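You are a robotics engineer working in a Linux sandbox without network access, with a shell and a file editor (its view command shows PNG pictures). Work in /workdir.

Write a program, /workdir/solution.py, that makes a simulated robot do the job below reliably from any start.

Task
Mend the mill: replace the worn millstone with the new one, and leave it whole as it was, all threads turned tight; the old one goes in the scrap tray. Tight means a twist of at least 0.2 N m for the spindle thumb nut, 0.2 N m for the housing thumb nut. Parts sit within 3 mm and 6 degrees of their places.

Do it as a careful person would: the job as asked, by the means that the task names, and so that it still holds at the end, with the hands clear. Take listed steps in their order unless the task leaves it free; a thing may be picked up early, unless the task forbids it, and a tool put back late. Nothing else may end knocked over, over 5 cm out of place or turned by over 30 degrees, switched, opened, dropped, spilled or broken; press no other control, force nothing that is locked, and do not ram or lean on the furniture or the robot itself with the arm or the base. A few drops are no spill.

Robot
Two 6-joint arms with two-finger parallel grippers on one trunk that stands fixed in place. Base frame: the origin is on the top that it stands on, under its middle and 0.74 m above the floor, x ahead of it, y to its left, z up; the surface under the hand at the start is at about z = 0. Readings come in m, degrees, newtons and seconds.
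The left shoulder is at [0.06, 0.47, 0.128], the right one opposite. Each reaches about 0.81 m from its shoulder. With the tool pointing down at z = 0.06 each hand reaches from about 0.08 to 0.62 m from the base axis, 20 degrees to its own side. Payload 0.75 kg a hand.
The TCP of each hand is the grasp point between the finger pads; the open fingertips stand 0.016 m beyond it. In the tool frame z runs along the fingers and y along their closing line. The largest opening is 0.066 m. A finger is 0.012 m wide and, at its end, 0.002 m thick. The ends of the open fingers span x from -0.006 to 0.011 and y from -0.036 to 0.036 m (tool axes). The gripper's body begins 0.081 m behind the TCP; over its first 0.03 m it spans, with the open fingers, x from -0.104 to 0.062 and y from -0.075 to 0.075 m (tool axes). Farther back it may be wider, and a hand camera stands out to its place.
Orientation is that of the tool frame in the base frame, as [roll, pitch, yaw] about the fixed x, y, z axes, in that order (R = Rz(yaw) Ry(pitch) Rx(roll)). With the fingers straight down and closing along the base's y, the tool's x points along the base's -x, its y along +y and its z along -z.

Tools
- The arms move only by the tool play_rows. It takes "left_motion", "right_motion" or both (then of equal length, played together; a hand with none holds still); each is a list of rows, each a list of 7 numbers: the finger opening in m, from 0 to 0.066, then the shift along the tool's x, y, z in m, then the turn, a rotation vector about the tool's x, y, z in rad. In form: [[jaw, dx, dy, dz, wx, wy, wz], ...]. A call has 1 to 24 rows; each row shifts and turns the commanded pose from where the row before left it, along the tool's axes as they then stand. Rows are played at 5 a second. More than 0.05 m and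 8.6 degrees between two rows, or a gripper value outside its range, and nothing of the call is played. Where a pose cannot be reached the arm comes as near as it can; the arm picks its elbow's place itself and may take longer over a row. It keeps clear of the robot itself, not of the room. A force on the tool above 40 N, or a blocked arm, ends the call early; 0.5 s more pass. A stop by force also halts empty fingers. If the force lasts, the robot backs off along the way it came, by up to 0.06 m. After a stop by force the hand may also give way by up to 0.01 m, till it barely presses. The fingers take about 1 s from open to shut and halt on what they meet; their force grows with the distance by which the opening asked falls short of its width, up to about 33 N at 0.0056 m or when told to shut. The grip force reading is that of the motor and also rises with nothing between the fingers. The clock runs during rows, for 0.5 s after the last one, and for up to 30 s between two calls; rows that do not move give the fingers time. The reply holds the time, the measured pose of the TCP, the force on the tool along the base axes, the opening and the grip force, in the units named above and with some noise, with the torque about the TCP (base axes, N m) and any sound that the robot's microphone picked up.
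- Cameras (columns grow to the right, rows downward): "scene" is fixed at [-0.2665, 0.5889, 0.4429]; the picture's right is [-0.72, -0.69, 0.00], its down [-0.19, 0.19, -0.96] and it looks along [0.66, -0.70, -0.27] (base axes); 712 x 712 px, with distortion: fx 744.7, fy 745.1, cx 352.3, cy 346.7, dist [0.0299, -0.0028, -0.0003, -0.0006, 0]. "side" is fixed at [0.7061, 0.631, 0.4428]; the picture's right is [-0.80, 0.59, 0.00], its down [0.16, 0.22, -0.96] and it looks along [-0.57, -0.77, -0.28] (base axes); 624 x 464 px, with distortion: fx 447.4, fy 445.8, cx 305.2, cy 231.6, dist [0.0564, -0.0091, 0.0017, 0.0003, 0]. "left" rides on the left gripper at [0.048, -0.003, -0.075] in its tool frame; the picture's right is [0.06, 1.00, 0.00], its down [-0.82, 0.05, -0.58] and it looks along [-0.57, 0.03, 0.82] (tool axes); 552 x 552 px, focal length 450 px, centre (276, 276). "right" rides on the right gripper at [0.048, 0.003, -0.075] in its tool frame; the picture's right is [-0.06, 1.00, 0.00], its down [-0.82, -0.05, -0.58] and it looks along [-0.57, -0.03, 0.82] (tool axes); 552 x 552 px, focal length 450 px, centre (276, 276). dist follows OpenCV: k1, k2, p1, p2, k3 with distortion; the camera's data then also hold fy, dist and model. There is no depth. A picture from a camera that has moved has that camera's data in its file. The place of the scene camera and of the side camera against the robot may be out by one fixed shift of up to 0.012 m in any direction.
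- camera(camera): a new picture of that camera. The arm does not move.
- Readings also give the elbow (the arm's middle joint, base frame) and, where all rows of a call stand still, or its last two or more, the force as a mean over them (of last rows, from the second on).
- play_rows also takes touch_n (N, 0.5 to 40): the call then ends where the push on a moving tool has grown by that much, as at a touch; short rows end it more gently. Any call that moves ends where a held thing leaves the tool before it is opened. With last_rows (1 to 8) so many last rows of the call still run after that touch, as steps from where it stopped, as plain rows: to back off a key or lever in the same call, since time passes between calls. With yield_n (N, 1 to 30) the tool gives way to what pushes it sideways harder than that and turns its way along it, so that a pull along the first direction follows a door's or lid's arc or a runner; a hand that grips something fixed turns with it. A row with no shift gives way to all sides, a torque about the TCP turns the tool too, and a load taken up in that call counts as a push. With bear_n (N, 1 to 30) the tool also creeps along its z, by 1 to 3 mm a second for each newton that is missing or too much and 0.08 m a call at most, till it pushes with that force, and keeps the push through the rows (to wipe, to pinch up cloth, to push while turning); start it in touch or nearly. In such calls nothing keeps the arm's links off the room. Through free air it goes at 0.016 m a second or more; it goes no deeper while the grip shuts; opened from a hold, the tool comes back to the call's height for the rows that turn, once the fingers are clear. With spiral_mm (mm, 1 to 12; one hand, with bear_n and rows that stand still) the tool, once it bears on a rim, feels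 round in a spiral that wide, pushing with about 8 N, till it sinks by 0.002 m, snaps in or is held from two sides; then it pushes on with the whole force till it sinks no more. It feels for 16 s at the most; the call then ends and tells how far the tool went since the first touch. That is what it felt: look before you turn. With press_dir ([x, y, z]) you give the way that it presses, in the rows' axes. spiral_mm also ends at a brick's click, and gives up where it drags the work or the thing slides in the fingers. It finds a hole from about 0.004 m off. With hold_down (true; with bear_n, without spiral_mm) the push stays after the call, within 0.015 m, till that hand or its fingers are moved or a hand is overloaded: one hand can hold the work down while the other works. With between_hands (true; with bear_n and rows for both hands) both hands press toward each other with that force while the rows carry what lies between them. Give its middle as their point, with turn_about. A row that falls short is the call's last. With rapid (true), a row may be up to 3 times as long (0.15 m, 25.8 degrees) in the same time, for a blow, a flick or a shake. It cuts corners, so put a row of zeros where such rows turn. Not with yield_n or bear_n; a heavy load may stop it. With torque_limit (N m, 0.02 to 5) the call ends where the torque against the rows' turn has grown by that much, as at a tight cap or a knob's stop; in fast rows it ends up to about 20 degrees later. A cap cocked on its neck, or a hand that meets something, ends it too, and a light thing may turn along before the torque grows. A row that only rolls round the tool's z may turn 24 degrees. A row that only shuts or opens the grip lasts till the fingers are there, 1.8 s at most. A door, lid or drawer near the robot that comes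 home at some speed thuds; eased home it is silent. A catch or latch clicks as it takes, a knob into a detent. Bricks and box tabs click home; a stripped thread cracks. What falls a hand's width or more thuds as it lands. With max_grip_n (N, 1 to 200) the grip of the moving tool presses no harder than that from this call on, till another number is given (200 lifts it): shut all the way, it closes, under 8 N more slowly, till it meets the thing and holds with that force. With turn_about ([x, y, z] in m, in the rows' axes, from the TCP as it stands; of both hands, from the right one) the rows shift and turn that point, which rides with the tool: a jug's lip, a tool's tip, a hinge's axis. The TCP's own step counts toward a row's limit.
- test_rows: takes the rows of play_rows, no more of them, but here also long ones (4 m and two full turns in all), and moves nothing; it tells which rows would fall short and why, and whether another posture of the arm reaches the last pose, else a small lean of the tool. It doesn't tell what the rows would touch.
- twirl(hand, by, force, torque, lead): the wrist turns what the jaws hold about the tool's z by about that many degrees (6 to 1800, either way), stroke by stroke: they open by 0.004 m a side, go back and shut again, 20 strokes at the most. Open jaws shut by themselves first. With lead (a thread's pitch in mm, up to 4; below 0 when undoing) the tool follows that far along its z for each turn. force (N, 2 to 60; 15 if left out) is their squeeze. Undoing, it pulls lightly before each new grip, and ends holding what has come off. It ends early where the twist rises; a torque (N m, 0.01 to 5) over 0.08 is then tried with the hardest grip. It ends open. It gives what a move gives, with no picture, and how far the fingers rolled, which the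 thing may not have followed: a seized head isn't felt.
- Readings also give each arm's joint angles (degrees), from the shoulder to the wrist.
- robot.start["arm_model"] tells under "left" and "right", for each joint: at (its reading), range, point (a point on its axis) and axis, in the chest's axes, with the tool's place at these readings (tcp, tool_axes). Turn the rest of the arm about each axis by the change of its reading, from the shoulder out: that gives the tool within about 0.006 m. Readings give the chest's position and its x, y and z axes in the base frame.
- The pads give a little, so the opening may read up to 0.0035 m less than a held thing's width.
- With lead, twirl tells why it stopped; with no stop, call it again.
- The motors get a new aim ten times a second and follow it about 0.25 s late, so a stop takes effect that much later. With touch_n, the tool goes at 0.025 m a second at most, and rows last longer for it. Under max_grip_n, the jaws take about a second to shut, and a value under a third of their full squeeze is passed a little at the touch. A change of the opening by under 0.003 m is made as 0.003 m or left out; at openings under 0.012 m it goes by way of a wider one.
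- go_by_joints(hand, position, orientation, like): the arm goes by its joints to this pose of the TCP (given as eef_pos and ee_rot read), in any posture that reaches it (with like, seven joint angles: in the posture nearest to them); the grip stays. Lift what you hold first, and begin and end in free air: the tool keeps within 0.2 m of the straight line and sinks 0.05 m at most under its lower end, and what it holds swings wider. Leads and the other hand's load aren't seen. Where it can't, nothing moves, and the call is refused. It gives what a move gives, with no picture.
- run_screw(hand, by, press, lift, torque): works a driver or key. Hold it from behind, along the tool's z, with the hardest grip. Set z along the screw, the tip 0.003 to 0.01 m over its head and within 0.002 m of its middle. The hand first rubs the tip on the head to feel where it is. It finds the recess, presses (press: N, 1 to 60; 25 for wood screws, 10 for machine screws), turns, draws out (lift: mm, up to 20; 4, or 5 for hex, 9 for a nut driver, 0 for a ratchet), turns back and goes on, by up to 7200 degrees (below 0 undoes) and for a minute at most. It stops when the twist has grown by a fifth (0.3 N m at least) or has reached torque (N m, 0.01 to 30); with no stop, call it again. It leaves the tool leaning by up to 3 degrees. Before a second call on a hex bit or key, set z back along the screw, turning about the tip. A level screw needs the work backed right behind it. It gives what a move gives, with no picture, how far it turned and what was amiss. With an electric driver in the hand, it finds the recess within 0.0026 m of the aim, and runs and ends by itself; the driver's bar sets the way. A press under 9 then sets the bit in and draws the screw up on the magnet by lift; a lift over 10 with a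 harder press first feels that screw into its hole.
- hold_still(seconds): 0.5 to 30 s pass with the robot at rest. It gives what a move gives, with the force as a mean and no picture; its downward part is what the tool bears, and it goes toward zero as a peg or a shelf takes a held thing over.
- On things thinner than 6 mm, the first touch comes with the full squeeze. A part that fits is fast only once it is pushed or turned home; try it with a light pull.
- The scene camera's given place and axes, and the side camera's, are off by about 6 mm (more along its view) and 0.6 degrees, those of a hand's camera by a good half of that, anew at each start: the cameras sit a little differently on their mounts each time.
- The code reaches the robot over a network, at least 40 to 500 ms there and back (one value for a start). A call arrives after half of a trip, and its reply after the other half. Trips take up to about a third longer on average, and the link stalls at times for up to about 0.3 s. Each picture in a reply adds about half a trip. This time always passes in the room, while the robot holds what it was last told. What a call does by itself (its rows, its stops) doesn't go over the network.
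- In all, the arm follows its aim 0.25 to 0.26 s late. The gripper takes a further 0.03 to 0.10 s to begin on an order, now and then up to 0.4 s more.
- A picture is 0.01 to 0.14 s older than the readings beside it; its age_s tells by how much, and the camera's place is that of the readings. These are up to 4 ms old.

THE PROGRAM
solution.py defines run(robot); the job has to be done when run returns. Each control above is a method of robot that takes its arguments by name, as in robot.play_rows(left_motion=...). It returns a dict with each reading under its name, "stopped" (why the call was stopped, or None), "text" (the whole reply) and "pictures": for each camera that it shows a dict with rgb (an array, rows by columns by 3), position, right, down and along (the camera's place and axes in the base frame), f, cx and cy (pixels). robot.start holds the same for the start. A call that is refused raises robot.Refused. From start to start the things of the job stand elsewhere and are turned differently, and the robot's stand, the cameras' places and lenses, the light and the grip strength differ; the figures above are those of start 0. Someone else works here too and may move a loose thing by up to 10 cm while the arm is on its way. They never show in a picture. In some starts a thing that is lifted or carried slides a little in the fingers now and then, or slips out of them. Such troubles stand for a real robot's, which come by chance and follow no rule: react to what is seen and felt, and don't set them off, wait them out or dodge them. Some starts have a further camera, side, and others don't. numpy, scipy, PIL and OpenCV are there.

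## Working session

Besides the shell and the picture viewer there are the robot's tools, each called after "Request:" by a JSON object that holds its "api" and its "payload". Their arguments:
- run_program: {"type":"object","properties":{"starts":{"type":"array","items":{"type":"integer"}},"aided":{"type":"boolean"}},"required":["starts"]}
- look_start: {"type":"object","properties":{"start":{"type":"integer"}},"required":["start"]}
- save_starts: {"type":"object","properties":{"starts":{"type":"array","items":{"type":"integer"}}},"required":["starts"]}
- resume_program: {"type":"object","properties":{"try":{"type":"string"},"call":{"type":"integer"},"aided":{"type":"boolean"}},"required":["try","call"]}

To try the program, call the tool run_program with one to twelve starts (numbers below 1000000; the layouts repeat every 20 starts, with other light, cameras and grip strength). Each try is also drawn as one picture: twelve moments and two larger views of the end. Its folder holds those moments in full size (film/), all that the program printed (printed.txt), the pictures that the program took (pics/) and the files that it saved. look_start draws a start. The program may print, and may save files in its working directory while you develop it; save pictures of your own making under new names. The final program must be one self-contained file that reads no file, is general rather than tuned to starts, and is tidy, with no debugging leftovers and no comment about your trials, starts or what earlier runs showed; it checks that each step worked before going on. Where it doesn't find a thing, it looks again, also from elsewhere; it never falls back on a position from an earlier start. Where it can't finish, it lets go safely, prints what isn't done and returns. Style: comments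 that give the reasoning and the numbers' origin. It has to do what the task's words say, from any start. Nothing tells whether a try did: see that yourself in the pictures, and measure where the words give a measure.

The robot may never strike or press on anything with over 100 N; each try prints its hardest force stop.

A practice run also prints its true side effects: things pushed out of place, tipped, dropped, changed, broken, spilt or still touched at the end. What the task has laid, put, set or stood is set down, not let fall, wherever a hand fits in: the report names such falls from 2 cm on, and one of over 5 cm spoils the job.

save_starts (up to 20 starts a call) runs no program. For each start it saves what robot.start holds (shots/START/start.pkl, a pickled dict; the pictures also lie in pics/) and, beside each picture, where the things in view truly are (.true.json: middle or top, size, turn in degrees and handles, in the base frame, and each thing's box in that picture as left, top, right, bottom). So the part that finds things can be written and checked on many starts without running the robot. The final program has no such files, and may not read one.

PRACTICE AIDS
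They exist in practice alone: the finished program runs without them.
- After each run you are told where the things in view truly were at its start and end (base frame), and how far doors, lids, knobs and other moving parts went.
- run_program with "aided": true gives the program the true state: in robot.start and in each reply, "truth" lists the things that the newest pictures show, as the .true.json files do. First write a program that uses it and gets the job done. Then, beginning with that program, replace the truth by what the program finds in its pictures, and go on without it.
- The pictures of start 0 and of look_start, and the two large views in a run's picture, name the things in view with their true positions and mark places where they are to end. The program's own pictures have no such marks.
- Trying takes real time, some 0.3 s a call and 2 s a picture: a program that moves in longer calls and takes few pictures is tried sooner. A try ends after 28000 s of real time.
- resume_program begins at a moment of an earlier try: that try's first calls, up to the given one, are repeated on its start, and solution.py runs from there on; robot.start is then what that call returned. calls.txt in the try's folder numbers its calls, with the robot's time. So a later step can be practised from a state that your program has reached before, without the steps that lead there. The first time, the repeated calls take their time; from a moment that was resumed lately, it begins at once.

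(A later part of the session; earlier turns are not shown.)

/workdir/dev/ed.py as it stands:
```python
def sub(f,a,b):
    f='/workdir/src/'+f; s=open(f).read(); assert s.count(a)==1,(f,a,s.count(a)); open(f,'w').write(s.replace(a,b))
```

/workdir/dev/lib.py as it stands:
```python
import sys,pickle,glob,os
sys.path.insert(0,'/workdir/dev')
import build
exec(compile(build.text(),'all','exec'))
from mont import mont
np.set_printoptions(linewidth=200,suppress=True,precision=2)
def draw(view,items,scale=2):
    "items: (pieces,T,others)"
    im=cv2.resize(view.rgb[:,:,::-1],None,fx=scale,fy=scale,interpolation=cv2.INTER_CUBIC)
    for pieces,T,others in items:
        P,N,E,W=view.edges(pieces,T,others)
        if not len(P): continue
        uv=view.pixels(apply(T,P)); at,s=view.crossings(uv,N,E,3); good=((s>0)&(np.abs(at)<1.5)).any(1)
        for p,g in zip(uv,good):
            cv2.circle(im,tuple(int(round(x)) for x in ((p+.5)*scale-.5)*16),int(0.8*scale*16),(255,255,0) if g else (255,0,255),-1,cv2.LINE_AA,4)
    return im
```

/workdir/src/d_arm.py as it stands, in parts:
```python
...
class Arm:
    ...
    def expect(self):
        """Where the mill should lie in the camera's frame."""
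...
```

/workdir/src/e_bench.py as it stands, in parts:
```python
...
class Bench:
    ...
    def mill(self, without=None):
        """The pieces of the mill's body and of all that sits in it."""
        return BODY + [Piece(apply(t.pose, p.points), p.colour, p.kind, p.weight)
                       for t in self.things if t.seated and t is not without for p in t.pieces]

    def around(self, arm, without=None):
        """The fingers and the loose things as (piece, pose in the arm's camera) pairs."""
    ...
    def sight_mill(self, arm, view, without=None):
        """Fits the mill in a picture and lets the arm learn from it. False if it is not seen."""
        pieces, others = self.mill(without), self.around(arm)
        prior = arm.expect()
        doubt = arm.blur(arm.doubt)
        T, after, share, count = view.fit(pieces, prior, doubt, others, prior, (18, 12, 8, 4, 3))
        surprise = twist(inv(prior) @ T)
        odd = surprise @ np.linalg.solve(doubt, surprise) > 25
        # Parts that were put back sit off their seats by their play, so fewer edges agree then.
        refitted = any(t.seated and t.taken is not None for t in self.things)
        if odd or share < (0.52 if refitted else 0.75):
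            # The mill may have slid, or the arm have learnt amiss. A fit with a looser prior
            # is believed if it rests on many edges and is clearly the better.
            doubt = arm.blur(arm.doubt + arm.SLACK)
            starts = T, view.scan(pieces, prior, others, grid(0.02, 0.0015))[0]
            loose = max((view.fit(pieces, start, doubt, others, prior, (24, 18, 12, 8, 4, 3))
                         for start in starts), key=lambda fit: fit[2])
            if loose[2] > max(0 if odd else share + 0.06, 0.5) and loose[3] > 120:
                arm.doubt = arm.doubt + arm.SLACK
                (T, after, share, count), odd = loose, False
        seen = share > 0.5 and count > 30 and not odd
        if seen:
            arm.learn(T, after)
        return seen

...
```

```bash
cd /workdir/dev && OMP_NUM_THREADS=1 timeout 560 python3 replay.py 011_ 2>&1 | cut -c1-230
```

```text
28 l look True funnel [-42. -26. 236.] [(0.53, 33), (0.49, 30), (0.48, 29)] [-0.1  0.   0.  -0.   0.   0. ] vs old [ 0.1 -0.3 -0.1  0.1  0.   0.1]
315 l look True housing [-32.   0. 212.] [(0.56, 46)] [ 0.   0.  -0.4 -0.1  0.1  0. ] vs old [ 0.  -0.1 -0.   0.   0.  -0. ]
011_start40 rms [0.31 0.34 0.38 0.08 0.07 0.06] max [0.66 1.19 1.06 0.23 0.2  0.15] lowest shares [0.53 0.56 0.66] missed []
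28 l look True funnel [-43. -24. 239.] [(0.59, 44), (0.59, 42), (0.59, 42)] [-0.3  0.  -0.1  0.   0.1  0. ] vs old [ 0.2 -0.2  0.1  0.1  0.1  0.1]
011_start41 rms [0.22 0.17 0.23 0.07 0.04 0.06] max [0.46 0.32 0.52 0.22 0.11 0.11] lowest shares [0.59 0.72 0.77] missed []
011_start43 rms [0.26 0.3  0.23 0.07 0.18 0.11] max [0.4  0.52 0.41 0.11 0.28 0.22] lowest shares [0.62 0.63 0.64] missed []
313 r look True housing [-32.  -0. 210.] [(0.59, 48)] [ 0.5 -0.4 -0.3 -0.  -0.1  0.1] vs old [ 0.2 -0.  -0.   0.   0.   0. ]
011_start44 rms [0.23 0.32 0.38 0.09 0.08 0.07] max [0.68 1.13 1.62 0.31 0.31 0.18] lowest shares [0.59 0.65 0.67] missed []
37 l look True None [  3.  77. 183.] [(0.94, 320)] [ 0.2 -0.7  3.  -0.2 -0.   0.1] vs old [ 0.1 -0.  -0.  -0.   0.   0. ]
011_start45 rms [0.29 0.28 0.56 0.07 0.08 0.06] max [0.57 0.69 2.99 0.21 0.21 0.14] lowest shares [0.66 0.68 0.68] missed []
183 r look True None [ -91. -389.   78.] [(1.0, 31)] [ 1.9 -0.4  0.5  0.1 -0.1 -0.2] vs old [ 0.4  0.6 -0.2  0.   0.1  0. ]
332 l look True housing [-31.   0. 210.] [(0.55, 39)] [ 0.2  0.1  0.2 -0.  -0.1 -0.1] vs old [ 0.  -0.1 -0.1  0.1 -0.   0. ]
011_start46 rms [0.27 0.24 0.25 0.07 0.09 0.07] max [0.76 0.58 0.86 0.2  0.26 0.2 ] lowest shares [0.55 0.65 0.66] missed []
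268 r look True housing [-34.   3. 211.] [(0.58, 45)] [ 0.1 -0.3 -0.5 -0.   0.   0.1] vs old [ 0. -0.  0.  0.  0.  0.]
011_start47 rms [0.28 0.48 0.26 0.08 0.09 0.08] max [0.92 1.3  0.88 0.2  0.23 0.21] lowest shares [0.58 0.65 0.68] missed []
37 l look True None [  2.  75. 183.] [(0.88, 301)] [ 0.3 -0.7  2.1 -0.2  0.   0.1] vs old [ 0.1 -0.  -0.   0.   0.1  0. ]
299 r look True right housing nut [  1. -76. 154.] [(0.62, 163)] [ 0.2  0.1 -0.3  0.   0.1 -0. ] vs old [ 0.1  0.1 -0.  -0.   0.1 -0. ]
440 r look True None [ 29. -41. 263.] [(0.39, 79), (0.66, 156), (0.65, 155)] [ 1.7 -1.8 -1.2  0.4  0.4  0.3] vs old [ 1.8 -1.8 -0.9  0.4  0.4  0.3]
011_start48 rms [0.41 0.44 0.46 0.11 0.1  0.08] max [1.69 1.81 2.06 0.44 0.37 0.34] lowest shares [0.62 0.63 0.63] missed [271]
011_start50 rms [0.22 0.33 0.36 0.08 0.06 0.07] max [0.71 0.77 1.44 0.29 0.17 0.2 ] lowest shares [0.69 0.73 0.74] missed []
22 l look True None [-40. -23. 247.] [(0.55, 169), (0.77, 266), (0.77, 266)] [-1.9  2.4  2.   0.1  0.   0.3] vs old [ 0.1  0.   0.4 -0.1  0.   0.2]
32 l look True funnel [-42. -25. 243.] [(0.61, 46), (0.59, 46), (0.59, 46)] [ 0.1  0.1  0.1 -0.  -0.   0.1] vs old [ 0.1  0.2  0.6 -0.1  0.   0.2]
182 l look True None [-104.  168.   88.] [(1.0, 102)] [-0.5 -1.5 -0.7  0.   0.  -0.1] vs old [-0.   0.2  0.2 -0.1  0.1 -0. ]
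011_start51 rms [0.45 0.53 0.41 0.08 0.07 0.08] max [1.94 2.37 2.04 0.29 0.22 0.34] lowest shares [0.61 0.63 0.68] missed []
28 l look True funnel [-42. -25. 241.] [(0.51, 31), (0.52, 31), (0.52, 31)] [-0.3  0.2 -0.1  0.   0.1  0. ] vs old [-0.1 -0.  -0.1  0.1  0.1  0.1]
313 l look True housing [-32.  -1. 210.] [(0.55, 48)] [ 0.  -0.2  0.5 -0.1 -0.  -0. ] vs old [-0.  -0.1 -0.   0.  -0.   0. ]
011_start52 rms [0.28 0.26 0.22 0.07 0.09 0.07] max [1.01 0.64 0.52 0.21 0.21 0.16] lowest shares [0.52 0.55 0.67] missed []
309 r look True right housing nut [  0. -75. 132.] [(0.56, 131)] [-0.   0.1 -0.2  0.   0.   0. ] vs old [ 0.1  0.2  0.1 -0.   0.1 -0. ]
011_start53 rms [0.24 0.41 0.29 0.09 0.09 0.06] max [0.88 0.99 1.05 0.32 0.19 0.14] lowest shares [0.56 0.66 0.67] missed []
```

```bash
cd /workdir/dev && python3 - <<'E'
from ed import sub
sub('e_bench.py',"""        pieces, others = self.mill(without), self.around(arm)
        prior = arm.expect()
""","""        prior = arm.expect()
        pieces, others = self.mill(without), self.around(arm)
        if without:
            others += [(p, prior @ without.pose) for p in without.pieces]
""")
E
sed -n 60,100p mock.py; OMP_NUM_THREADS=1 timeout 500 python3 mock.py 0 2 21 2>&1 | tail -20; cd .. && python3 dev/build.py dev/xd.py
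```

```text
    u=true(B,t)
    if v.inside(v.pixels(apply(v.world@u.pose,u.points))).all(): t.leave(u.pose.copy())
def sight_held(B,a,v): a.held.pose=true(B,a.held).pose; return 0.9
Bench.picture=picture; Bench.search_mill=search_mill; Bench.sight_mill=lambda *a:True; Bench.sight=sight; Bench.search=search; Bench.sight_held=sight_held; Job.sits=lambda B,a,t: true(B,t).seated
_fp=Job.free_place; _cg=Job.choose_grip; LOG=[]
def fp(B,a): g=_fp(B,a); LOG.append(f'{a.held.name[:9]}@{g[0,3]:.2f},{g[1,3]:.2f}'+('' if a.held.round else f'/{np.degrees(heading(g)):.0f}')); return g
def cg(B,t,g):
    r=_cg(B,t,g); off=np.degrees(wrap(r[1]-(r[0].bearing(t.pose[:3,3]) if t.round else heading(t.pose))))
    if r[2] or abs(off)>1: LOG.append(f'[{t.name} {r[0].hand[0]} {off:.0f} {r[2]}]')
    return r
_st=Job.stroke
def st(B,a,n,*x,**k):
    try: return _st(B,a,n,*x,**k)
    except Trouble: print(a.pose,true(B,n).place,B.robot.turns); raise
Job.stroke=st
Job.free_place=fp; Job.choose_grip=cg
if __name__=='__main__':
  for x in sys.argv[1:]:
    n=int(x); W=World(n%20,n); t0=time.time(); LOG.clear(); W.slip=0.01*(n>=20)
    run(W); print(n,W.calls,round(W.t),round(time.time()-t0),[t.name for t in W.T.things if not t.seated],{k:round(v,2) for k,v in W.turns.items()},*LOG)
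The mill is mended.
0 395 762 28 ['worn stone', 'scrap tray'] {'left housing nut': 6.02, 'right housing nut': 6.02, 'spindle nut': 6.02} funnel@0.10,0.38 left hous@-0.03,0.39 right hou@0.13,-0.39 housing@-0.00,0.19/-90 spindle n@-0.05,0.32 [worn stone r 0 0.3]
   close 0.0 left [0.13 0.39 0.03] None
   close -1.7 right [ 0.07 -0.35  0.03] None
The mill is mended.
2 393 758 26 ['worn stone', 'scrap tray'] {'left housing nut': 6.02, 'right housing nut': 6.02, 'spindle nut': 6.02} [funnel r -25 0] funnel@-0.04,-0.38 left hous@0.13,0.39 right hou@0.13,-0.39 housing@-0.09,-0.21/0 spindle n@0.07,-0.35 [new stone l 0 0.3]
Trouble: the funnel slipped out of the fingers.
   close 0.0 left [-0.03  0.39  0.03] None
   close 0.0 right [ 0.13 -0.39  0.03] None
   close -1.7 left [0.01 0.33 0.03] None
Trouble: the worn stone slipped out of the fingers.
Trouble: the new stone slipped out of the fingers.
   close -2.1 left [-0.18  0.17  0.03] None
   close -4.8 left [-0.18  0.17  0.03] None
   close -7.4 left [-0.18  0.17  0.02] None
   close -8.9 left [-0.18  0.17  0.02] None
   close -9.7 left [-0.18  0.17  0.02] None
   close -10.0 left [-0.18  0.17  0.02] None
The mill is mended.
21 467 866 27 ['worn stone', 'scrap tray'] {'left housing nut': 6.02, 'right housing nut': 6.02, 'spindle nut': 6.02} funnel@0.10,0.38 left hous@-0.03,0.39 right hou@0.13,-0.39 housing@0.03,0.19/-90 spindle n@0.01,0.33 [worn stone r 0 0.3] [worn stone r 0 0.15]
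```

Request:
{"api": "run_program", "payload": {"starts": [54,55,56,57,58,59,60,61,62,63,64,65], "aided": true}}

```text
start 54: the program ran to its end; ended at 866 s after 414 calls; force stops 0; side effects: none; picture: runs/012_start54/film.png
truly, at the start (base frame, m): new millstone middle [0.257, 0.236, 0.024], turned -116.0 degrees; stone housing middle [0.315, 0.065, 0.13], turned -90.0 degrees; mill funnel middle [0.315, 0.065, 0.185], turned -90.0 degrees; spindle thumb nut middle [0.315, 0.065, 0.132], turned -90.0 degrees; housing thumb nut middle [0.315, 0.141, 0.115], turned -90.0 degrees; housing thumb nut middle [0.315, -0.011, 0.115], turned -90.0 degrees; scrap tray top [0.385, -0.165, 0.018], turned -90.0 degrees; flour mill base middle [0.304, 0.065, 0.075], turned -90.0 degrees; mill work board middle [0.325, 0.065, 0.007], turned -90.0 degrees; scrap tray middle [0.385, -0.165, 0.028], turned -90.0 degrees
truly, at the end (base frame, m): new millstone middle [0.315, 0.064, 0.113], turned -124.0 degrees; stone housing middle [0.315, 0.065, 0.13], turned -90.0 degrees; mill funnel middle [0.315, 0.064, 0.185], turned -98.0 degrees; spindle thumb nut middle [0.315, 0.065, 0.132], turned -134.0 degrees; housing thumb nut middle [0.315, 0.141, 0.115], turned -124.0 degrees; housing thumb nut middle [0.315, -0.011, 0.115], turned -131.0 degrees; worn millstone middle [0.386, -0.163, 0.028], turned -112.0 degrees; scrap tray top [0.386, -0.164, 0.018], turned -90.0 degrees; scrap tray middle [0.386, -0.164, 0.028], turned -90.0 degrees; flour mill base middle [0.303, 0.065, 0.075], turned -90.0 degrees
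Trouble: the housing is not where it was.
The mill is mended.

start 55: the program ran to its end; ended at 556 s after 264 calls; force stops 0; side effects: mill knob1 is still touched; picture: runs/012_start55/film.png
truly, at the start (base frame, m): new millstone middle [0.198, 0.212, 0.024], turned -23.0 degrees; stone housing middle [0.315, -0.035, 0.13], turned -90.0 degrees; mill funnel middle [0.315, -0.035, 0.185], turned -90.0 degrees; spindle thumb nut middle [0.315, -0.035, 0.132], turned -90.0 degrees; housing thumb nut middle [0.315, 0.041, 0.115], turned -90.0 degrees; housing thumb nut middle [0.315, -0.111, 0.115], turned -90.0 degrees; scrap tray top [0.385, -0.265, 0.018], turned -90.0 degrees; flour mill base middle [0.303, -0.035, 0.075], turned -90.0 degrees; scrap tray middle [0.385, -0.265, 0.028], turned -90.0 degrees; mill work board middle [0.325, -0.035, 0.007], turned -90.0 degrees
truly, at the end (base frame, m): new millstone middle [0.198, 0.212, 0.024], turned -23.0 degrees; stone housing middle [0.318, -0.038, 0.13], turned -90.0 degrees; mill funnel middle [0.272, -0.408, 0.05], turned -121.0 degrees; spindle thumb nut middle [0.317, -0.039, 0.132], turned -90.0 degrees; housing thumb nut middle [0.446, 0.354, 0.024], turned -63.0 degrees; housing thumb nut middle [0.435, -0.43, 0.059], turned 167.0 degrees; worn millstone middle [0.317, -0.039, 0.113], turned -90.0 degrees; scrap tray top [0.385, -0.265, 0.018], turned -90.0 degrees; scrap tray middle [0.385, -0.265, 0.028], turned -90.0 degrees; flour mill base middle [0.306, -0.039, 0.075], turned -90.0 degrees; mill work board middle [0.325, -0.035, 0.007], turned -90.0 degrees; mill leaflet middle [0.654, -0.072, 0.133], turned -97.0 degrees
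Trouble: the fingers lost the right housing nut.
Trouble: the right housing nut met something on its way down.
Trouble: the right housing nut met something on its way down.
Trouble: the right housing nut met something on its way down.
Trouble: the right housing nut met something on its way down.
Trouble: the right housing nut met something on its way down.
Trouble: the right housing nut met something on its way down.
Trouble: the right housing nut met something on its way down.
Trouble: the right housing nut met something on its way down.
Trouble: the right housing nut met something on its way down.
Trouble: the right housing nut met something on its way down.
Trouble: the right housing nut met something on its way down.
Not done: take off the right housing nut; take off the housing; take off the spindle nut; put the worn stone in the scrap tray; put on the new stone; put on the spindle nut; put on the housing; put on the right housing nut; put on the left housing nut; put on the funnel; take the hands clear

start 56: the program ran to its end; ended at 1041 s after 510 calls; force stops 0; side effects: none; picture: runs/012_start56/film.png
truly, at the start (base frame, m): new millstone middle [0.264, 0.255, 0.024], turned 131.0 degrees; stone housing middle [0.315, -0.035, 0.13], turned -90.0 degrees; mill funnel middle [0.315, -0.035, 0.185], turned -90.0 degrees; spindle thumb nut middle [0.315, -0.035, 0.132], turned -90.0 degrees; housing thumb nut middle [0.315, 0.041, 0.115], turned -90.0 degrees; housing thumb nut middle [0.315, -0.111, 0.115], turned -90.0 degrees; worn millstone middle [0.315, -0.035, 0.113], turned -90.0 degrees; scrap tray top [0.385, -0.265, 0.018], turned -90.0 degrees; scrap tray middle [0.385, -0.265, 0.028], turned -90.0 degrees
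truly, at the end (base frame, m): new millstone middle [0.316, -0.035, 0.113], turned 113.0 degrees; stone housing middle [0.315, -0.035, 0.13], turned -90.0 degrees; mill funnel middle [0.316, -0.035, 0.185], turned -86.0 degrees; spindle thumb nut middle [0.315, -0.035, 0.132], turned -169.0 degrees; housing thumb nut middle [0.315, 0.041, 0.115], turned -131.0 degrees; housing thumb nut middle [0.315, -0.111, 0.115], turned -141.0 degrees; worn millstone middle [0.386, -0.266, 0.028], turned -118.0 degrees; scrap tray top [0.385, -0.265, 0.018], turned -90.0 degrees; scrap tray middle [0.385, -0.265, 0.028], turned -90.0 degrees; flour mill base middle [0.303, -0.035, 0.075], turned -90.0 degrees
Trouble: the fingers lost the spindle nut.
The mill is mended.

start 57: the program ran to its end; ended at 551 s after 266 calls; force stops 0; side effects: mill worn was dropped, not set down; picture: runs/012_start57/film.png
truly, at the start (base frame, m): new millstone middle [0.229, 0.245, 0.024], turned 151.0 degrees; stone housing middle [0.315, 0.065, 0.13], turned -90.0 degrees; mill funnel middle [0.315, 0.065, 0.185], turned -90.0 degrees; spindle thumb nut middle [0.315, 0.065, 0.132], turned -90.0 degrees; housing thumb nut middle [0.315, 0.141, 0.115], turned -90.0 degrees; housing thumb nut middle [0.315, -0.011, 0.115], turned -90.0 degrees; flour mill base middle [0.304, 0.065, 0.075], turned -90.0 degrees; mill work board middle [0.325, 0.065, 0.007], turned -90.0 degrees; mill leaflet middle [0.596, 0.108, 0.133], turned -90.0 degrees; scrap tray middle [0.385, -0.165, 0.028], turned -90.0 degrees
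truly, at the end (base frame, m): new millstone middle [0.229, 0.245, 0.024], turned 151.0 degrees; stone housing middle [0.365, 0.253, 0.045], turned -45.0 degrees; mill funnel middle [0.413, 0.449, 0.05], turned -31.0 degrees; spindle thumb nut middle [0.262, 0.384, 0.023], turned -72.0 degrees; housing thumb nut middle [0.284, 0.455, 0.024], turned -63.0 degrees; housing thumb nut middle [0.447, -0.322, 0.024], turned -147.0 degrees; scrap tray middle [0.385, -0.165, 0.028], turned -90.0 degrees; flour mill base middle [0.304, 0.065, 0.075], turned -90.0 degrees
Trouble: the worn stone slipped out of the fingers.
Trouble: the worn stone is not where it was.
Trouble: the worn stone is not where it was.
Trouble: the worn stone is not where it was.
Trouble: the worn stone is not where it was.
Trouble: the worn stone is not where it was.
Not done: put the worn stone in the scrap tray; put on the new stone; put on the spindle nut; put on the housing; put on the right housing nut; put on the left housing nut; put on the funnel

start 58: the program ran to its end; ended at 964 s after 512 calls; force stops 0; side effects: none; picture: runs/012_start58/film.png
truly, at the start (base frame, m): new millstone middle [0.231, 0.22, 0.024], turned -56.0 degrees; stone housing middle [0.315, 0.065, 0.13], turned -90.0 degrees; mill funnel middle [0.315, 0.065, 0.185], turned -90.0 degrees; spindle thumb nut middle [0.315, 0.065, 0.132], turned -90.0 degrees; housing thumb nut middle [0.315, 0.141, 0.115], turned -90.0 degrees; housing thumb nut middle [0.315, -0.011, 0.115], turned -90.0 degrees; scrap tray top [0.385, -0.165, 0.018], turned -90.0 degrees; flour mill base middle [0.304, 0.065, 0.075], turned -90.0 degrees; mill work board middle [0.325, 0.065, 0.007], turned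 -90.0 degrees; scrap tray middle [0.385, -0.165, 0.028], turned -90.0 degrees
truly, at the end (base frame, m): new millstone middle [0.315, 0.064, 0.113], turned -59.0 degrees; stone housing middle [0.314, 0.064, 0.13], turned -90.0 degrees; mill funnel middle [0.314, 0.064, 0.185], turned -111.0 degrees; spindle thumb nut middle [0.315, 0.065, 0.132], turned -120.0 degrees; housing thumb nut middle [0.315, 0.141, 0.115], turned -139.0 degrees; housing thumb nut middle [0.315, -0.011, 0.115], turned -135.0 degrees; worn millstone middle [0.387, -0.165, 0.028], turned -105.0 degrees; scrap tray top [0.385, -0.165, 0.018], turned -90.0 degrees; scrap tray middle [0.385, -0.165, 0.028], turned -90.0 degrees; flour mill base middle [0.303, 0.065, 0.075], turned -90.0 degrees
Trouble: the worn stone has to be gripped anew.
Trouble: the worn stone is not where it was.
The mill is mended.

start 59: the program ran to its end; ended at 1127 s after 548 calls; force stops 0; side effects: none; picture: runs/012_start59/film.png
truly, at the start (base frame, m): new millstone middle [0.231, 0.23, 0.024], turned 88.0 degrees; stone housing middle [0.315, 0.065, 0.13], turned -90.0 degrees; mill funnel middle [0.315, 0.065, 0.185], turned -90.0 degrees; spindle thumb nut middle [0.315, 0.065, 0.132], turned -90.0 degrees; housing thumb nut middle [0.315, 0.141, 0.115], turned -90.0 degrees; housing thumb nut middle [0.315, -0.011, 0.115], turned -90.0 degrees; scrap tray top [0.385, -0.165, 0.018], turned -90.0 degrees; flour mill base middle [0.304, 0.065, 0.075], turned -90.0 degrees; mill work board middle [0.325, 0.065, 0.007], turned -90.0 degrees; scrap tray middle [0.385, -0.165, 0.028], turned -90.0 degrees
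truly, at the end (base frame, m): new millstone middle [0.316, 0.066, 0.113], turned 86.0 degrees; stone housing middle [0.315, 0.066, 0.13], turned -90.0 degrees; mill funnel middle [0.315, 0.065, 0.185], turned -73.0 degrees; spindle thumb nut middle [0.315, 0.065, 0.132], turned -157.0 degrees; housing thumb nut middle [0.315, 0.141, 0.115], turned -140.0 degrees; housing thumb nut middle [0.315, -0.011, 0.115], turned -135.0 degrees; worn millstone middle [0.39, -0.167, 0.028], turned -112.0 degrees; scrap tray top [0.387, -0.166, 0.018], turned -90.0 degrees; scrap tray middle [0.387, -0.166, 0.028], turned -90.0 degrees; flour mill base middle [0.304, 0.065, 0.075], turned -90.0 degrees
Trouble: the fingers lost the spindle nut.
The mill is mended.

start 60: the program ran to its end; ended at 929 s after 506 calls; force stops 0; side effects: none; picture: runs/012_start60/film.png
truly, at the start (base frame, m): new millstone middle [0.179, 0.191, 0.024], turned -160.0 degrees; stone housing middle [0.315, 0.065, 0.13], turned -90.0 degrees; mill funnel middle [0.315, 0.065, 0.185], turned -90.0 degrees; spindle thumb nut middle [0.315, 0.065, 0.132], turned -90.0 degrees; housing thumb nut middle [0.315, 0.141, 0.115], turned -90.0 degrees; housing thumb nut middle [0.315, -0.011, 0.115], turned -90.0 degrees; scrap tray top [0.385, -0.165, 0.018], turned -90.0 degrees; flour mill base middle [0.304, 0.065, 0.075], turned -90.0 degrees; mill work board middle [0.325, 0.065, 0.007], turned -90.0 degrees; scrap tray middle [0.385, -0.165, 0.028], turned -90.0 degrees
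truly, at the end (base frame, m): new millstone middle [0.316, 0.064, 0.113], turned -150.0 degrees; stone housing middle [0.316, 0.064, 0.13], turned -90.0 degrees; mill funnel middle [0.316, 0.063, 0.185], turned -100.0 degrees; spindle thumb nut middle [0.315, 0.065, 0.132], turned -122.0 degrees; housing thumb nut middle [0.316, 0.141, 0.115], turned -127.0 degrees; housing thumb nut middle [0.315, -0.011, 0.115], turned -132.0 degrees; worn millstone middle [0.388, -0.164, 0.028], turned -111.0 degrees; scrap tray top [0.386, -0.165, 0.018], turned -90.0 degrees; scrap tray middle [0.386, -0.165, 0.028], turned -90.0 degrees; flour mill base middle [0.304, 0.065, 0.075], turned -90.0 degrees
The mill is mended.

start 61: the program ran to its end; ended at 599 s after 276 calls; force stops 0; side effects: none; picture: runs/012_start61/film.png
truly, at the start (base frame, m): new millstone middle [0.178, 0.249, 0.024], turned -13.0 degrees; stone housing middle [0.315, 0.065, 0.13], turned -90.0 degrees; mill funnel middle [0.315, 0.065, 0.185], turned -90.0 degrees; spindle thumb nut middle [0.315, 0.065, 0.132], turned -90.0 degrees; housing thumb nut middle [0.315, 0.141, 0.115], turned -90.0 degrees; housing thumb nut middle [0.315, -0.011, 0.115], turned -90.0 degrees; scrap tray top [0.385, -0.165, 0.018], turned -90.0 degrees; flour mill base middle [0.304, 0.065, 0.075], turned -90.0 degrees; mill work board middle [0.325, 0.065, 0.007], turned -90.0 degrees; scrap tray middle [0.385, -0.165, 0.028], turned -90.0 degrees
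truly, at the end (base frame, m): new millstone middle [0.178, 0.249, 0.024], turned -13.0 degrees; stone housing middle [0.345, 0.255, 0.045], turned -180.0 degrees; mill funnel middle [0.414, 0.449, 0.05], turned -34.0 degrees; spindle thumb nut middle [0.264, 0.383, 0.023], turned -71.0 degrees; housing thumb nut middle [0.285, 0.451, 0.024], turned -51.0 degrees; housing thumb nut middle [0.444, -0.326, 0.024], turned -148.0 degrees; worn millstone middle [0.213, -0.325, 0.024], turned -113.0 degrees; scrap tray top [0.385, -0.165, 0.018], turned -90.0 degrees; scrap tray middle [0.385, -0.165, 0.028], turned -90.0 degrees; flour mill base middle [0.303, 0.065, 0.075], turned -90.0 degrees
Trouble: the worn stone has to be gripped anew.
Trouble: the worn stone is not where it was.
Trouble: the worn stone is not where it was.
Trouble: the worn stone is not where it was.
Trouble: the worn stone is not where it was.
Trouble: the worn stone is not where it was.
Not done: put the worn stone in the scrap tray; put on the new stone; put on the spindle nut; put on the housing; put on the right housing nut; put on the left housing nut; put on the funnel

start 62: the program ran to its end; ended at 1091 s after 526 calls; force stops 0; side effects: none; picture: runs/012_start62/film.png
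truly, at the start (base frame, m): new millstone middle [0.25, 0.251, 0.024], turned 134.0 degrees; stone housing middle [0.315, -0.035, 0.13], turned -90.0 degrees; mill funnel middle [0.315, -0.035, 0.185], turned -90.0 degrees; spindle thumb nut middle [0.315, -0.035, 0.132], turned -90.0 degrees; housing thumb nut middle [0.315, 0.041, 0.115], turned -90.0 degrees; housing thumb nut middle [0.315, -0.111, 0.115], turned -90.0 degrees; worn millstone middle [0.315, -0.035, 0.113], turned -90.0 degrees; scrap tray top [0.385, -0.265, 0.018], turned -90.0 degrees; scrap tray middle [0.385, -0.265, 0.028], turned -90.0 degrees
truly, at the end (base frame, m): new millstone middle [0.315, -0.036, 0.113], turned 120.0 degrees; stone housing middle [0.315, -0.036, 0.13], turned -90.0 degrees; mill funnel middle [0.315, -0.036, 0.185], turned -87.0 degrees; spindle thumb nut middle [0.315, -0.035, 0.132], turned -123.0 degrees; housing thumb nut middle [0.315, 0.041, 0.115], turned -134.0 degrees; housing thumb nut middle [0.315, -0.111, 0.115], turned -139.0 degrees; worn millstone middle [0.385, -0.262, 0.028], turned -118.0 degrees; scrap tray top [0.386, -0.265, 0.018], turned -90.0 degrees; scrap tray middle [0.386, -0.265, 0.028], turned -90.0 degrees
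The mill is mended.

start 63: the program ran to its end; ended at 941 s after 477 calls; force stops 0; side effects: none; picture: runs/012_start63/film.png
truly, at the start (base frame, m): new millstone middle [0.23, 0.212, 0.024], turned 96.0 degrees; stone housing middle [0.315, -0.035, 0.13], turned -90.0 degrees; mill funnel middle [0.315, -0.035, 0.185], turned -90.0 degrees; housing thumb nut middle [0.315, 0.041, 0.115], turned -90.0 degrees; housing thumb nut middle [0.315, -0.111, 0.115], turned -90.0 degrees; scrap tray top [0.385, -0.265, 0.018], turned -90.0 degrees; scrap tray middle [0.385, -0.265, 0.028], turned -90.0 degrees
truly, at the end (base frame, m): new millstone middle [0.314, -0.035, 0.113], turned 93.0 degrees; stone housing middle [0.316, -0.035, 0.13], turned -90.0 degrees; mill funnel middle [0.316, -0.034, 0.185], turned -96.0 degrees; spindle thumb nut middle [0.315, -0.035, 0.132], turned -126.0 degrees; housing thumb nut middle [0.315, 0.041, 0.115], turned -132.0 degrees; housing thumb nut middle [0.315, -0.111, 0.115], turned -136.0 degrees; worn millstone middle [0.387, -0.266, 0.028], turned -117.0 degrees; scrap tray top [0.386, -0.265, 0.018], turned -90.0 degrees; scrap tray middle [0.386, -0.265, 0.028], turned -90.0 degrees
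Trouble: the housing slipped out of the fingers.
The mill is mended.

start 64: the program ran to its end; ended at 1015 s after 457 calls; force stops 0; side effects: none; picture: runs/012_start64/film.png
truly, at the start (base frame, m): new millstone middle [0.226, 0.201, 0.024], turned -178.0 degrees; stone housing middle [0.315, -0.035, 0.13], turned -90.0 degrees; mill funnel middle [0.315, -0.035, 0.185], turned -90.0 degrees; housing thumb nut middle [0.315, 0.041, 0.115], turned -90.0 degrees; housing thumb nut middle [0.315, -0.111, 0.115], turned -90.0 degrees; scrap tray top [0.385, -0.265, 0.018], turned -90.0 degrees; scrap tray middle [0.385, -0.265, 0.028], turned -90.0 degrees
truly, at the end (base frame, m): new millstone middle [0.315, -0.036, 0.113], turned 177.0 degrees; stone housing middle [0.315, -0.036, 0.13], turned -90.0 degrees; mill funnel middle [0.314, -0.036, 0.185], turned -93.0 degrees; spindle thumb nut middle [0.315, -0.035, 0.132], turned -124.0 degrees; housing thumb nut middle [0.315, 0.041, 0.115], turned -129.0 degrees; housing thumb nut middle [0.315, -0.111, 0.115], turned -137.0 degrees; worn millstone middle [0.384, -0.267, 0.028], turned -118.0 degrees; scrap tray top [0.385, -0.265, 0.018], turned -90.0 degrees; scrap tray middle [0.385, -0.265, 0.028], turned -90.0 degrees
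The mill is mended.

start 65: the program ran to its end; ended at 2154 s after 1330 calls; force stops 0; side effects: none; picture: runs/012_start65/film.png
truly, at the start (base frame, m): new millstone middle [0.193, 0.195, 0.024], turned 131.0 degrees; stone housing middle [0.315, -0.035, 0.13], turned -90.0 degrees; mill funnel middle [0.315, -0.035, 0.185], turned -90.0 degrees; housing thumb nut middle [0.315, 0.041, 0.115], turned -90.0 degrees; housing thumb nut middle [0.315, -0.111, 0.115], turned -90.0 degrees; scrap tray top [0.385, -0.265, 0.018], turned -90.0 degrees; scrap tray middle [0.385, -0.265, 0.028], turned -90.0 degrees
truly, at the end (base frame, m): new millstone middle [0.332, -0.039, 0.113], turned 138.0 degrees; stone housing middle [0.333, -0.038, 0.13], turned -81.0 degrees; mill funnel middle [0.254, -0.491, 0.033], turned -83.0 degrees; housing thumb nut middle [0.32, 0.037, 0.115], turned -132.0 degrees; housing thumb nut middle [0.344, -0.113, 0.118], turned -9.0 degrees; worn millstone middle [0.39, -0.267, 0.028], turned -104.0 degrees; scrap tray top [0.389, -0.267, 0.018], turned -90.0 degrees; scrap tray middle [0.389, -0.267, 0.028], turned -90.0 degrees; flour mill base middle [0.321, -0.04, 0.075], turned -81.0 degrees
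Trouble: the fingers lost the right housing nut.
Trouble: the fingers lost the right housing nut.
Trouble: the scrap tray is not where it was.
Trouble: the new stone found no way in.
Trouble: the new stone is not where it was.
Trouble: the mill is not where it was.
Trouble: the funnel is not where it was.
Trouble: the funnel is not in the fingers.
Trouble: the funnel cannot be found.
Trouble: the funnel cannot be found.
Trouble: the funnel cannot be found.
Trouble: the funnel cannot be found.
Not done: put on the funnel
```

```bash
cd /workdir; grep -n 'STEP\|PRINT' runs/012_start55/log.txt | head -8; awk '/STEP 3/{f=1} f' runs/012_start55/log.txt | cut -c1-230 | head -75
```

```text
1:[0 0s r0] STEP 0 survey []
25:[18 35s r57] STEP 1 take_off ['funnel']
47:[37 69s r123] STEP 2 take_off ['left housing nut']
81:[69 158s r300] STEP 3 take_off ['right housing nut']
92:[79 184s r359] PRINT Trouble: the fingers lost the right housing nut.
152:[132 307s r628] PRINT Trouble: the right housing nut met something on its way down.
172:[146 334s r679] PRINT Trouble: the right housing nut met something on its way down.
192:[160 361s r728] PRINT Trouble: the right housing nut met something on its way down.
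[69 158s r300] STEP 3 take_off ['right housing nut']
[70 161s r302] go l [-27. 476. 220.] err [-2.9  0.2  0.1 -0.1  0.1 -0.1] F [2.9, -1.6, 1.4] 0.0423   
[71 165s r306] go r [  0. -76. 182.] err [ 0.1 -2.5 -0.9 -0.3 -0.1 -0. ] F [-4.9, -9.4, -2.6] 0.0423   
[72 165s r307] look r True 0.85 309 [ 0.  -0.7  0.1  0.1  0.1  0.4]
[73 167s r308] go r [  0. -76. 159.] err [ 0.6  0.7 -0.7  0.2  0.2  0.2] F [1.6, 1.3, 3.9] 0.0423   
[74 167s r310] look r True 0.88 340 [-0.   0.1  0.   0.  -0.   0. ]
[75 168s r311] go r [  0. -76. 151.] err [ 0.9  0.5  0.5  0.1 -0.3  0.1] F [1.5, 0.6, 3.7] 0.0423   
[76 171s r315] go r [  0. -76. 127.] err [ 0.5  1.7  2.7  0.1 -0.1 -0.1] F [1.8, 1.0, 4.5] 0.0423 T  
[77 174s r324] roll r 165 -> 163.0 [-11.5 -54.4 130.1] F [4.9, 17.1, 0.2] M 0.6 0.0367 1.2 
[78 176s r329] go r [  0. -76. 128.] err [-11.9  20.5   2.5   2.5  -0.3   2.8] F [8.8, 24.6, -3.2] 0.0364   
[79 184s r359] roll r -165 -> -163.5 [-21.7 -67.8 135.3] F [-9.9, -0.7, 3.0] M -0.14 0.0 23.9 
[79 184s r359] PRINT Trouble: the fingers lost the right housing nut.
[80 185s r362] grip l 0.0543 0.0543 0.1 [-0.1 -0.   0.1 -0.   0.   0. ]
[81 187s r368] go l [-30. 476. 265.] err [-0.1  1.  -1.3  0.   0.1 -0.1] F [-4.6, 0.1, -5.6] 0.0543   
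[82 188s r371] grip r 0.012 0.0104 0.2 [-3.8  5.1  0.3  0.8  0.4  0.8]
[83 190s r375] go r [-25. -63. 181.] err [ 6.5 -8.7 -1.1 -1.7  0.3 -1.4] F [-0.5, -0.4, -3.6] 0.012   
[84 192s r376] roll r 0 -> -0.7 [-18.7 -70.5 181.9] F [3.3, 5.3, -1.7] M 0.11 0.012 0.0 
[85 196s r380] go r [ -23. -409.  220.] err [-4.9 -2.9  4.3 -0.7  0.3 -0.4] F [4.2, 2.3, 0.9] 0.012   
[86 200s r383] go l [-60. 114. 260.] err [ 5.2 -0.2  2.5 -0.2 -0.4  0.3] F [-3.8, 7.6, -3.8] 0.0661   
[87 200s r385] look l True 0.8 235 [-2.6  0.8 -0.5 -0.   0.1  1.4]
[88 202s r387] go l [-121.  252.  260.] err [-0.4  0.2  2.  -0.3  0.1  0.2] F [2.6, -7.1, 2.6] 0.0661   
[89 202s r388] look l True 0.77 195 [-0.7  0.2  0.1 -0.   0.  -0. ]
[89 202s r388] sight new stone [-122.3  246.    14.2] -1.1 0.9 [([0.198, 0.212, 0.024], -23.0, 0)]
[89 202s r388] sight scrap tray [  81.2 -236.3   14.3] -0.1 0.0 [([0.385, -0.265, 0.028], -90.0, 0)]
[89 202s r389] search scrap tray [  80.  -231.4   14.3   -0.1    0. ] [([0.385, -0.265, 0.028], -90.0, 0)]
[90 206s r391] go l [ -3. 319. 260.] err [ 1.   0.7 -0.6  0.4  0.1  0.1] F [-6.1, 4.2, -5.3] 0.0661   
[91 206s r392] look l False 0.0 0 [ 0.3 -0.2  0.   0.  -0.  -0. ]
[91 206s r392] sight left housing nut [120.9 393.4  13.8] -123.1 0.98 [([0.446, 0.354, 0.024], -63.0, 0), ([0.313, -0.114, 0.115], -100.0, 0)]
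[92 208s r395] go l [-38. 476. 259.] err [-0.3 -1.1  2.1 -0.3 -0.3 -0.2] F [5.6, -2.0, 4.1] 0.0661   
[93 212s r398] go r [ -70. -103.  260.] err [ 2.5 -2.1  0.8 -0.1 -0.3 -0.7] F [-2.8, -5.8, -4.7] 0.0658   
[94 212s r400] look r True 0.81 260 [ 1.3 -0.7 -1.2 -0.2 -0.2  1.5]
[95 215s r402] go r [-127. -243.  260.] err [ 1.1 -0.5  1.6  0.2  0.2 -0.4] F [2.8, 5.0, 3.2] 0.0658   
[96 215s r403] look r True 0.84 217 [ 1.2  0.5  2.1  0.3 -0.4  0. ]
[97 217s r406] go r [  -7. -305.  260.] err [-0.1  1.5 -3.7  0.   0.2  0.2] F [-5.7, -2.1, -4.2] 0.0658   
[98 217s r406] look r False 0.0 0 [-0.2 -0.1 -0.5 -0.1  0.2 -0. ]
[98 217s r406] sight scrap tray [  79.1 -228.4   13.2] 1.8 0.73 [([0.385, -0.265, 0.028], -90.0, 0)]
[99 221s r409] go r [  0. -76. 182.] err [ 1.3 -2.9 -0.1 -0.7 -0.  -0.3] F [-4.8, -9.0, -3.4] 0.0417   
[100 221s r410] look r True 0.85 310 [0.6 2.5 2.6 0.1 0.2 0.1]
[101 223s r412] go r [  0. -76. 159.] err [ 0.8 -0.7 -1.8  0.1 -0.   0.1] F [2.9, 4.3, 1.6] 0.0417   
[102 223s r413] look r True 0.91 354 [-0.2  0.1 -0.1 -0.1  0.   0. ]
[103 225s r415] go r [  0. -76. 151.] err [ 1.1 -0.3  0.6 -0.1  0.   0.1] F [-0.4, -1.4, 2.3] 0.0417   
[104 228s r418] go r [  0. -76. 127.] err [-0.   0.6  2.3  0.1 -0.1 -0.1] F [1.7, 1.3, 4.0] 0.0417 T  
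[105 230s r426] roll r 165 -> 164.4 [ -3.5 -70.3 129.1] F [-1.0, 1.7, 3.6] M 0.05 0.0358 1.1 
[106 231s r431] go r [  0. -76. 128.] err [-2.8  3.4  1.4  0.5 -0.   0.5] F [0.0, 3.8, 4.5] 0.0358   
[107 235s r448] roll r -165 -> -164.1 [  1.3 -74.5 129.5] F [-0.5, 1.2, 1.8] M -0.14 0.0241 32.9 
[108 239s r464] roll r 165 -> 164.5 [ -4.2 -76.  129. ] F [-1.4, -1.5, 6.4] M 0.17 0.0364 1.0 
[109 240s r469] go r [  0. -76. 128.] err [ 0.2  0.9  1.   0.  -0.1  0.2] F [-5.2, -7.4, -0.5] 0.0361   
[110 244s r487] roll r -165 -> -164.2 [  4.9 -74.8 129.7] F [-1.7, -1.0, -0.5] M -0.15 0.0238 32.9 
[111 248s r495] roll r 165 -> 164.4 [  4.3 -76.6 129.5] F [-1.7, -2.0, 0.4] M 0.06 0.0358 0.0 
[112 249s r499] go r [  0. -76. 129.] err [ 2.5 -0.9  0.1  0.1 -0.3 -0.7] F [8.1, 9.0, 3.5] 0.0356   
[113 254s r517] roll r -165 -> -164.2 [  1.1 -77.6 129.5] F [2.8, 4.9, 2.7] M -0.14 0.0244 32.7 
[114 257s r523] roll r 165 -> 164.0 [ -3.7 -76.6 129.3] F [-0.2, 0.4, -0.1] M 0.07 0.0364 0.1 
[115 259s r524] go r [  0. -76. 130.] err [-0.9 -1.1 -0.4 -0.3  0.3  0.3] F [-6.3, -7.0, -2.8] 0.0364   
[116 262s r535] roll r -165 -> -164.3 [  0.8 -78.1 129.6] F [-3.5, -3.0, 0.7] M -0.08 0.0241 33.0 
[117 266s r542] roll r 165 -> 164.2 [  0.2 -77.5 129.8] F [-5.8, -6.8, -2.2] M 0.07 0.0361 0.1 
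[118 270s r554] roll r -165 -> -164.3 [  0.6 -78.2 129.9] F [-6.2, -7.0, -0.4] M -0.12 0.0241 32.6 
[119 274s r559] roll r 165 -> 164.5 [  1.5 -76.1 130. ] F [0.2, 0.6, 0.0] M 0.08 0.0361 0.1 
[120 278s r571] roll r -165 -> -164.0 [  1.8 -77.  129.8] F [-1.7, -2.0, 0.4] M -0.14 0.0238 33.6 
[121 282s r576] roll r 165 -> 164.2 [  0.7 -77.2 129.7] F [-3.1, -5.6, -1.3] M 0.1 0.0358 0.1 
[122 286s r587] roll r -165 -> -164.2 [  1.2 -77.6 130.2] F [-2.8, -3.5, 1.1] M -0.07 0.0235 33.0 
[123 288s r592] go r [  1. -78. 135.] err [ 0.2 -0.5 -0.8 -0.4  0.   0.4] F [-0.3, 0.2, -5.1] 0.0235 L  
[124 290s r595] go r [  1. -78. 141.] err [-0.6 -0.6 -0.5  0.   0.  -0. ] F [-0.4, 1.1, -4.2] 0.0235 L vs seat [ 0.9 -2.8 16.7] 
[125 291s r597] go r [  1. -78. 150.] err [-0.6 -1.2  0.1  0.   0.  -0.1] F [1.2, 0.9, -3.6] 0.0235 L vs seat [ 0.9 -3.4 26.3] 
[126 293s r600] roll r 0 -> -0.3 [  2.  -77.9 153.8] F [-2.4, -3.6, -3.4] M 0.12 0.0235 33.1 
[127 299s r609] go r [ 130. -390.   78.] err [-0.3  0.5 -0.   0.2 -0.2 -0.1] F [1.7, -0.3, 3.7] 0.0235   
[128 299s r610] look r False 0.0 0 [-0.4 -0.3 -0.1 -0.1 -0.  -0.1] right housing nut 0.04 [0. 0. 0. 0. 0. 0.] at [ 129.3 -389.7   58.8] tilt [-0.2 -0.1] [([0.446, 0.354, 0.024], -63.0, 0), ([0.436, -0.43, 0.067], 164.0, 1)]
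[129 301s r612] go r [ 130. -390.   61.] err [-0.7 -0.   0.3  0.  -0.2  0.1] F [1.0, 0.4, 2.4] 0.0235   
[130 304s r618] play_rows {'touch_n': 12} | stopped in row 11 (right hand): the force on the tool changed by as much as was asked; the commanded pose now lies on the row's line, as far along as the tool got
[130 304s r618] go r [ 130. -390.   30.] err [-1.  -0.5 10.6  0.1 -0.   0.1] F [-3.4, 0.0, 0.2] 0.0235 T  stopped in row 11 (right hand): the force on the tool change
[131 305s r624] go r [ 130. -390.   34.] err [ 0.8  0.   6.7 -0.1 -0.4 -0. ] F [-5.6, -2.1, 21.8] 0.023 L  
[132 307s r628] go r [ 131. -390.   70.] err [-1.  -0.4 -2.6 -0.3  0.4  0.1] F [-0.7, -0.1, -4.6] 0.0235   
[132 307s r628] PRINT Trouble: the right housing nut met something on its way down.
[133 310s r632] go r [ -14. -405.  220.] err [ 0.4 -0.2 -0.5  0.2 -0.  -0.3] F [1.0, -0.7, -4.0] 0.0235   
[134 314s r637] go l [-63. 113. 260.] err [ 5.7 -0.6  0.7 -0.2 -0.2  0.4] F [-3.5, 7.8, -4.0] 0.0661   
[135 314s r639] look l True 0.69 190 [-0.6  0.9 -0.   0.1 -0.1 -0.8]
```

```bash
cd /workdir/dev && cat show.py; head -46 ../runs/012_start55/log.txt | cut -c1-200 | grep -v '^\[[0-9 sr]*\] go'; python3 show.py 012_start55 1 3 72 74 128 102 13 35
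```

```text
"usage: show.py run scale cols [call numbers]"
from lib import *
import harness
harness.G.update(globals())
def frames(d):
    L=harness.read(d); out=[]; pic=None
    for n,tag,o in L:
        if tag=='camera': h=o[0]['camera']; pic=(n,h,o[1]['pictures'][h],o[1].get('truth'))
        if tag=='bench' and pic: out.append((*pic,o)); pic=None
    return out
def overlay(n,h,pic,truth,st,scale=2):
    B=harness.loads(st); a=B.arms[h=="right"]; v=View(pic); W=inv(a.pose@a.camera)
    items=[(B.mill(),W,B.around(a))]
    for t in B.things:
        if not t.seated and t.pose is not None: items.append((t.pieces,W@t.place,B.around(a,t)+[(p,W) for p in B.mill()]))
    im=draw(v,items,scale); cv2.putText(im,f'{n} {h}',(8,44),0,1.5,(255,255,0),3); return im
if __name__=='__main__':
    d=glob.glob('/workdir/runs/'+sys.argv[1]+'*')[0]; want=[int(x) for x in sys.argv[4:]]
    mont([overlay(*f) for f in frames(d) if not want or f[0] in want],'/workdir/dev/m.png',int(sys.argv[3]),float(sys.argv[2]))
[0 0s r0] STEP 0 survey []
[3 6s r12] search_mill True 1 [313.3 -34.6   0.1] [0.76 0.76 0.76 0.76 0.76 0.76]
[5 11s r18] look l True 0.76 324 [-2.   0.1 -1.7 -0.5  0.5 -0.2]
[7 14s r22] look l True 0.81 216 [ 1.   1.1  0.8  0.2 -0.2  0.1]
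[7 14s r23] search new stone [-116.   246.7   14.1   -0.3    0. ] [([0.198, 0.212, 0.024], -23.0, 0)]
[7 14s r25] search scrap tray None [([0.385, -0.265, 0.028], -90.0, 0)]
[9 18s r30] look l False 0.0 0 [ 0.2 -0.1 -0.  -0.   0.  -0. ]
[9 18s r30] search scrap tray None [([0.385, -0.265, 0.028], -90.0, 0)]
[12 23s r42] search_mill True 1 [306.1 -29.3  -0.6] [0.78 0.78 0.78 0.78 0.78 0.78]
[14 29s r49] look r True 0.81 400 [-4.  -3.1 -2.3  0.3  0.4  0.4]
[16 31s r52] look r True 0.81 224 [ 1.4  0.7  2.4  0.1 -0.3  0. ]
[16 31s r53] search scrap tray [  80.  -231.4   14.3   -0.1    0. ] [([0.385, -0.265, 0.028], -90.0, 0)]
[18 35s r57] look r False 0.0 0 [-0.2 -0.2 -0.3 -0.   0.1 -0. ]
[18 35s r57] sight scrap tray [  72.6 -234.3   13.1] 0.4 0.73 [([0.385, -0.265, 0.028], -90.0, 0)]
[18 35s r57] STEP 1 take_off ['funnel']
[18 35s r57] choose funnel right 35 0
[20 38s r62] look r True 0.77 166 [ 2.4  6.1 11.8  1.1 -0.4 -0.6]
[22 41s r69] look r True 0.75 217 [-1.6 -1.8 -6.6 -1.2  0.6  0.2]
[25 48s r77] grip r 0 0.0011 33.1 [-3.5 -0.1  3.7  0.1  0.2  0.3]
[28 51s r89] look r True 1.0 94 [-0.1 -0.1  0.1 -0.   0.   0. ] funnel 0.42 [-5.5 -3.8  1.9  1.6 -0.5  3.5] at [  1.2  -1.  172.4] tilt [-1.   1.3] [([0.317, -0.035, 0.207], -98.0, 4)]
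[31 59s r102] look r False 0.0 0 [ 0.1  0.  -0.   0.  -0.  -0. ] funnel 0.58 [ 1.1 -0.3 -0.7 -0.2  2.1  0.7] at [ -39.  -380.7   59.8] tilt [ 1.8 -0. ] [([0.275, -0.415, 0.095], -118.0, 5)]
[33 65s r110] play_rows {'touch_n': 12} | stopped in row 12 (right hand): the force on the tool changed by as much as was asked; the commanded pose now lies on the row's line, as far along as the tool
[35 67s r118] grip r 0.02 0.0202 0.0 [-1.1 -0.7 -3.5 -0.1  0.7  0.2]
[37 69s r123] look r False 0.0 0 [ 0.  0. -0.  0. -0. -0.]
[37 69s r123] sight funnel [ -39.8 -373.8   13.3] -24.8 0.85 [([0.271, -0.408, 0.05], -121.0, 0)]
```

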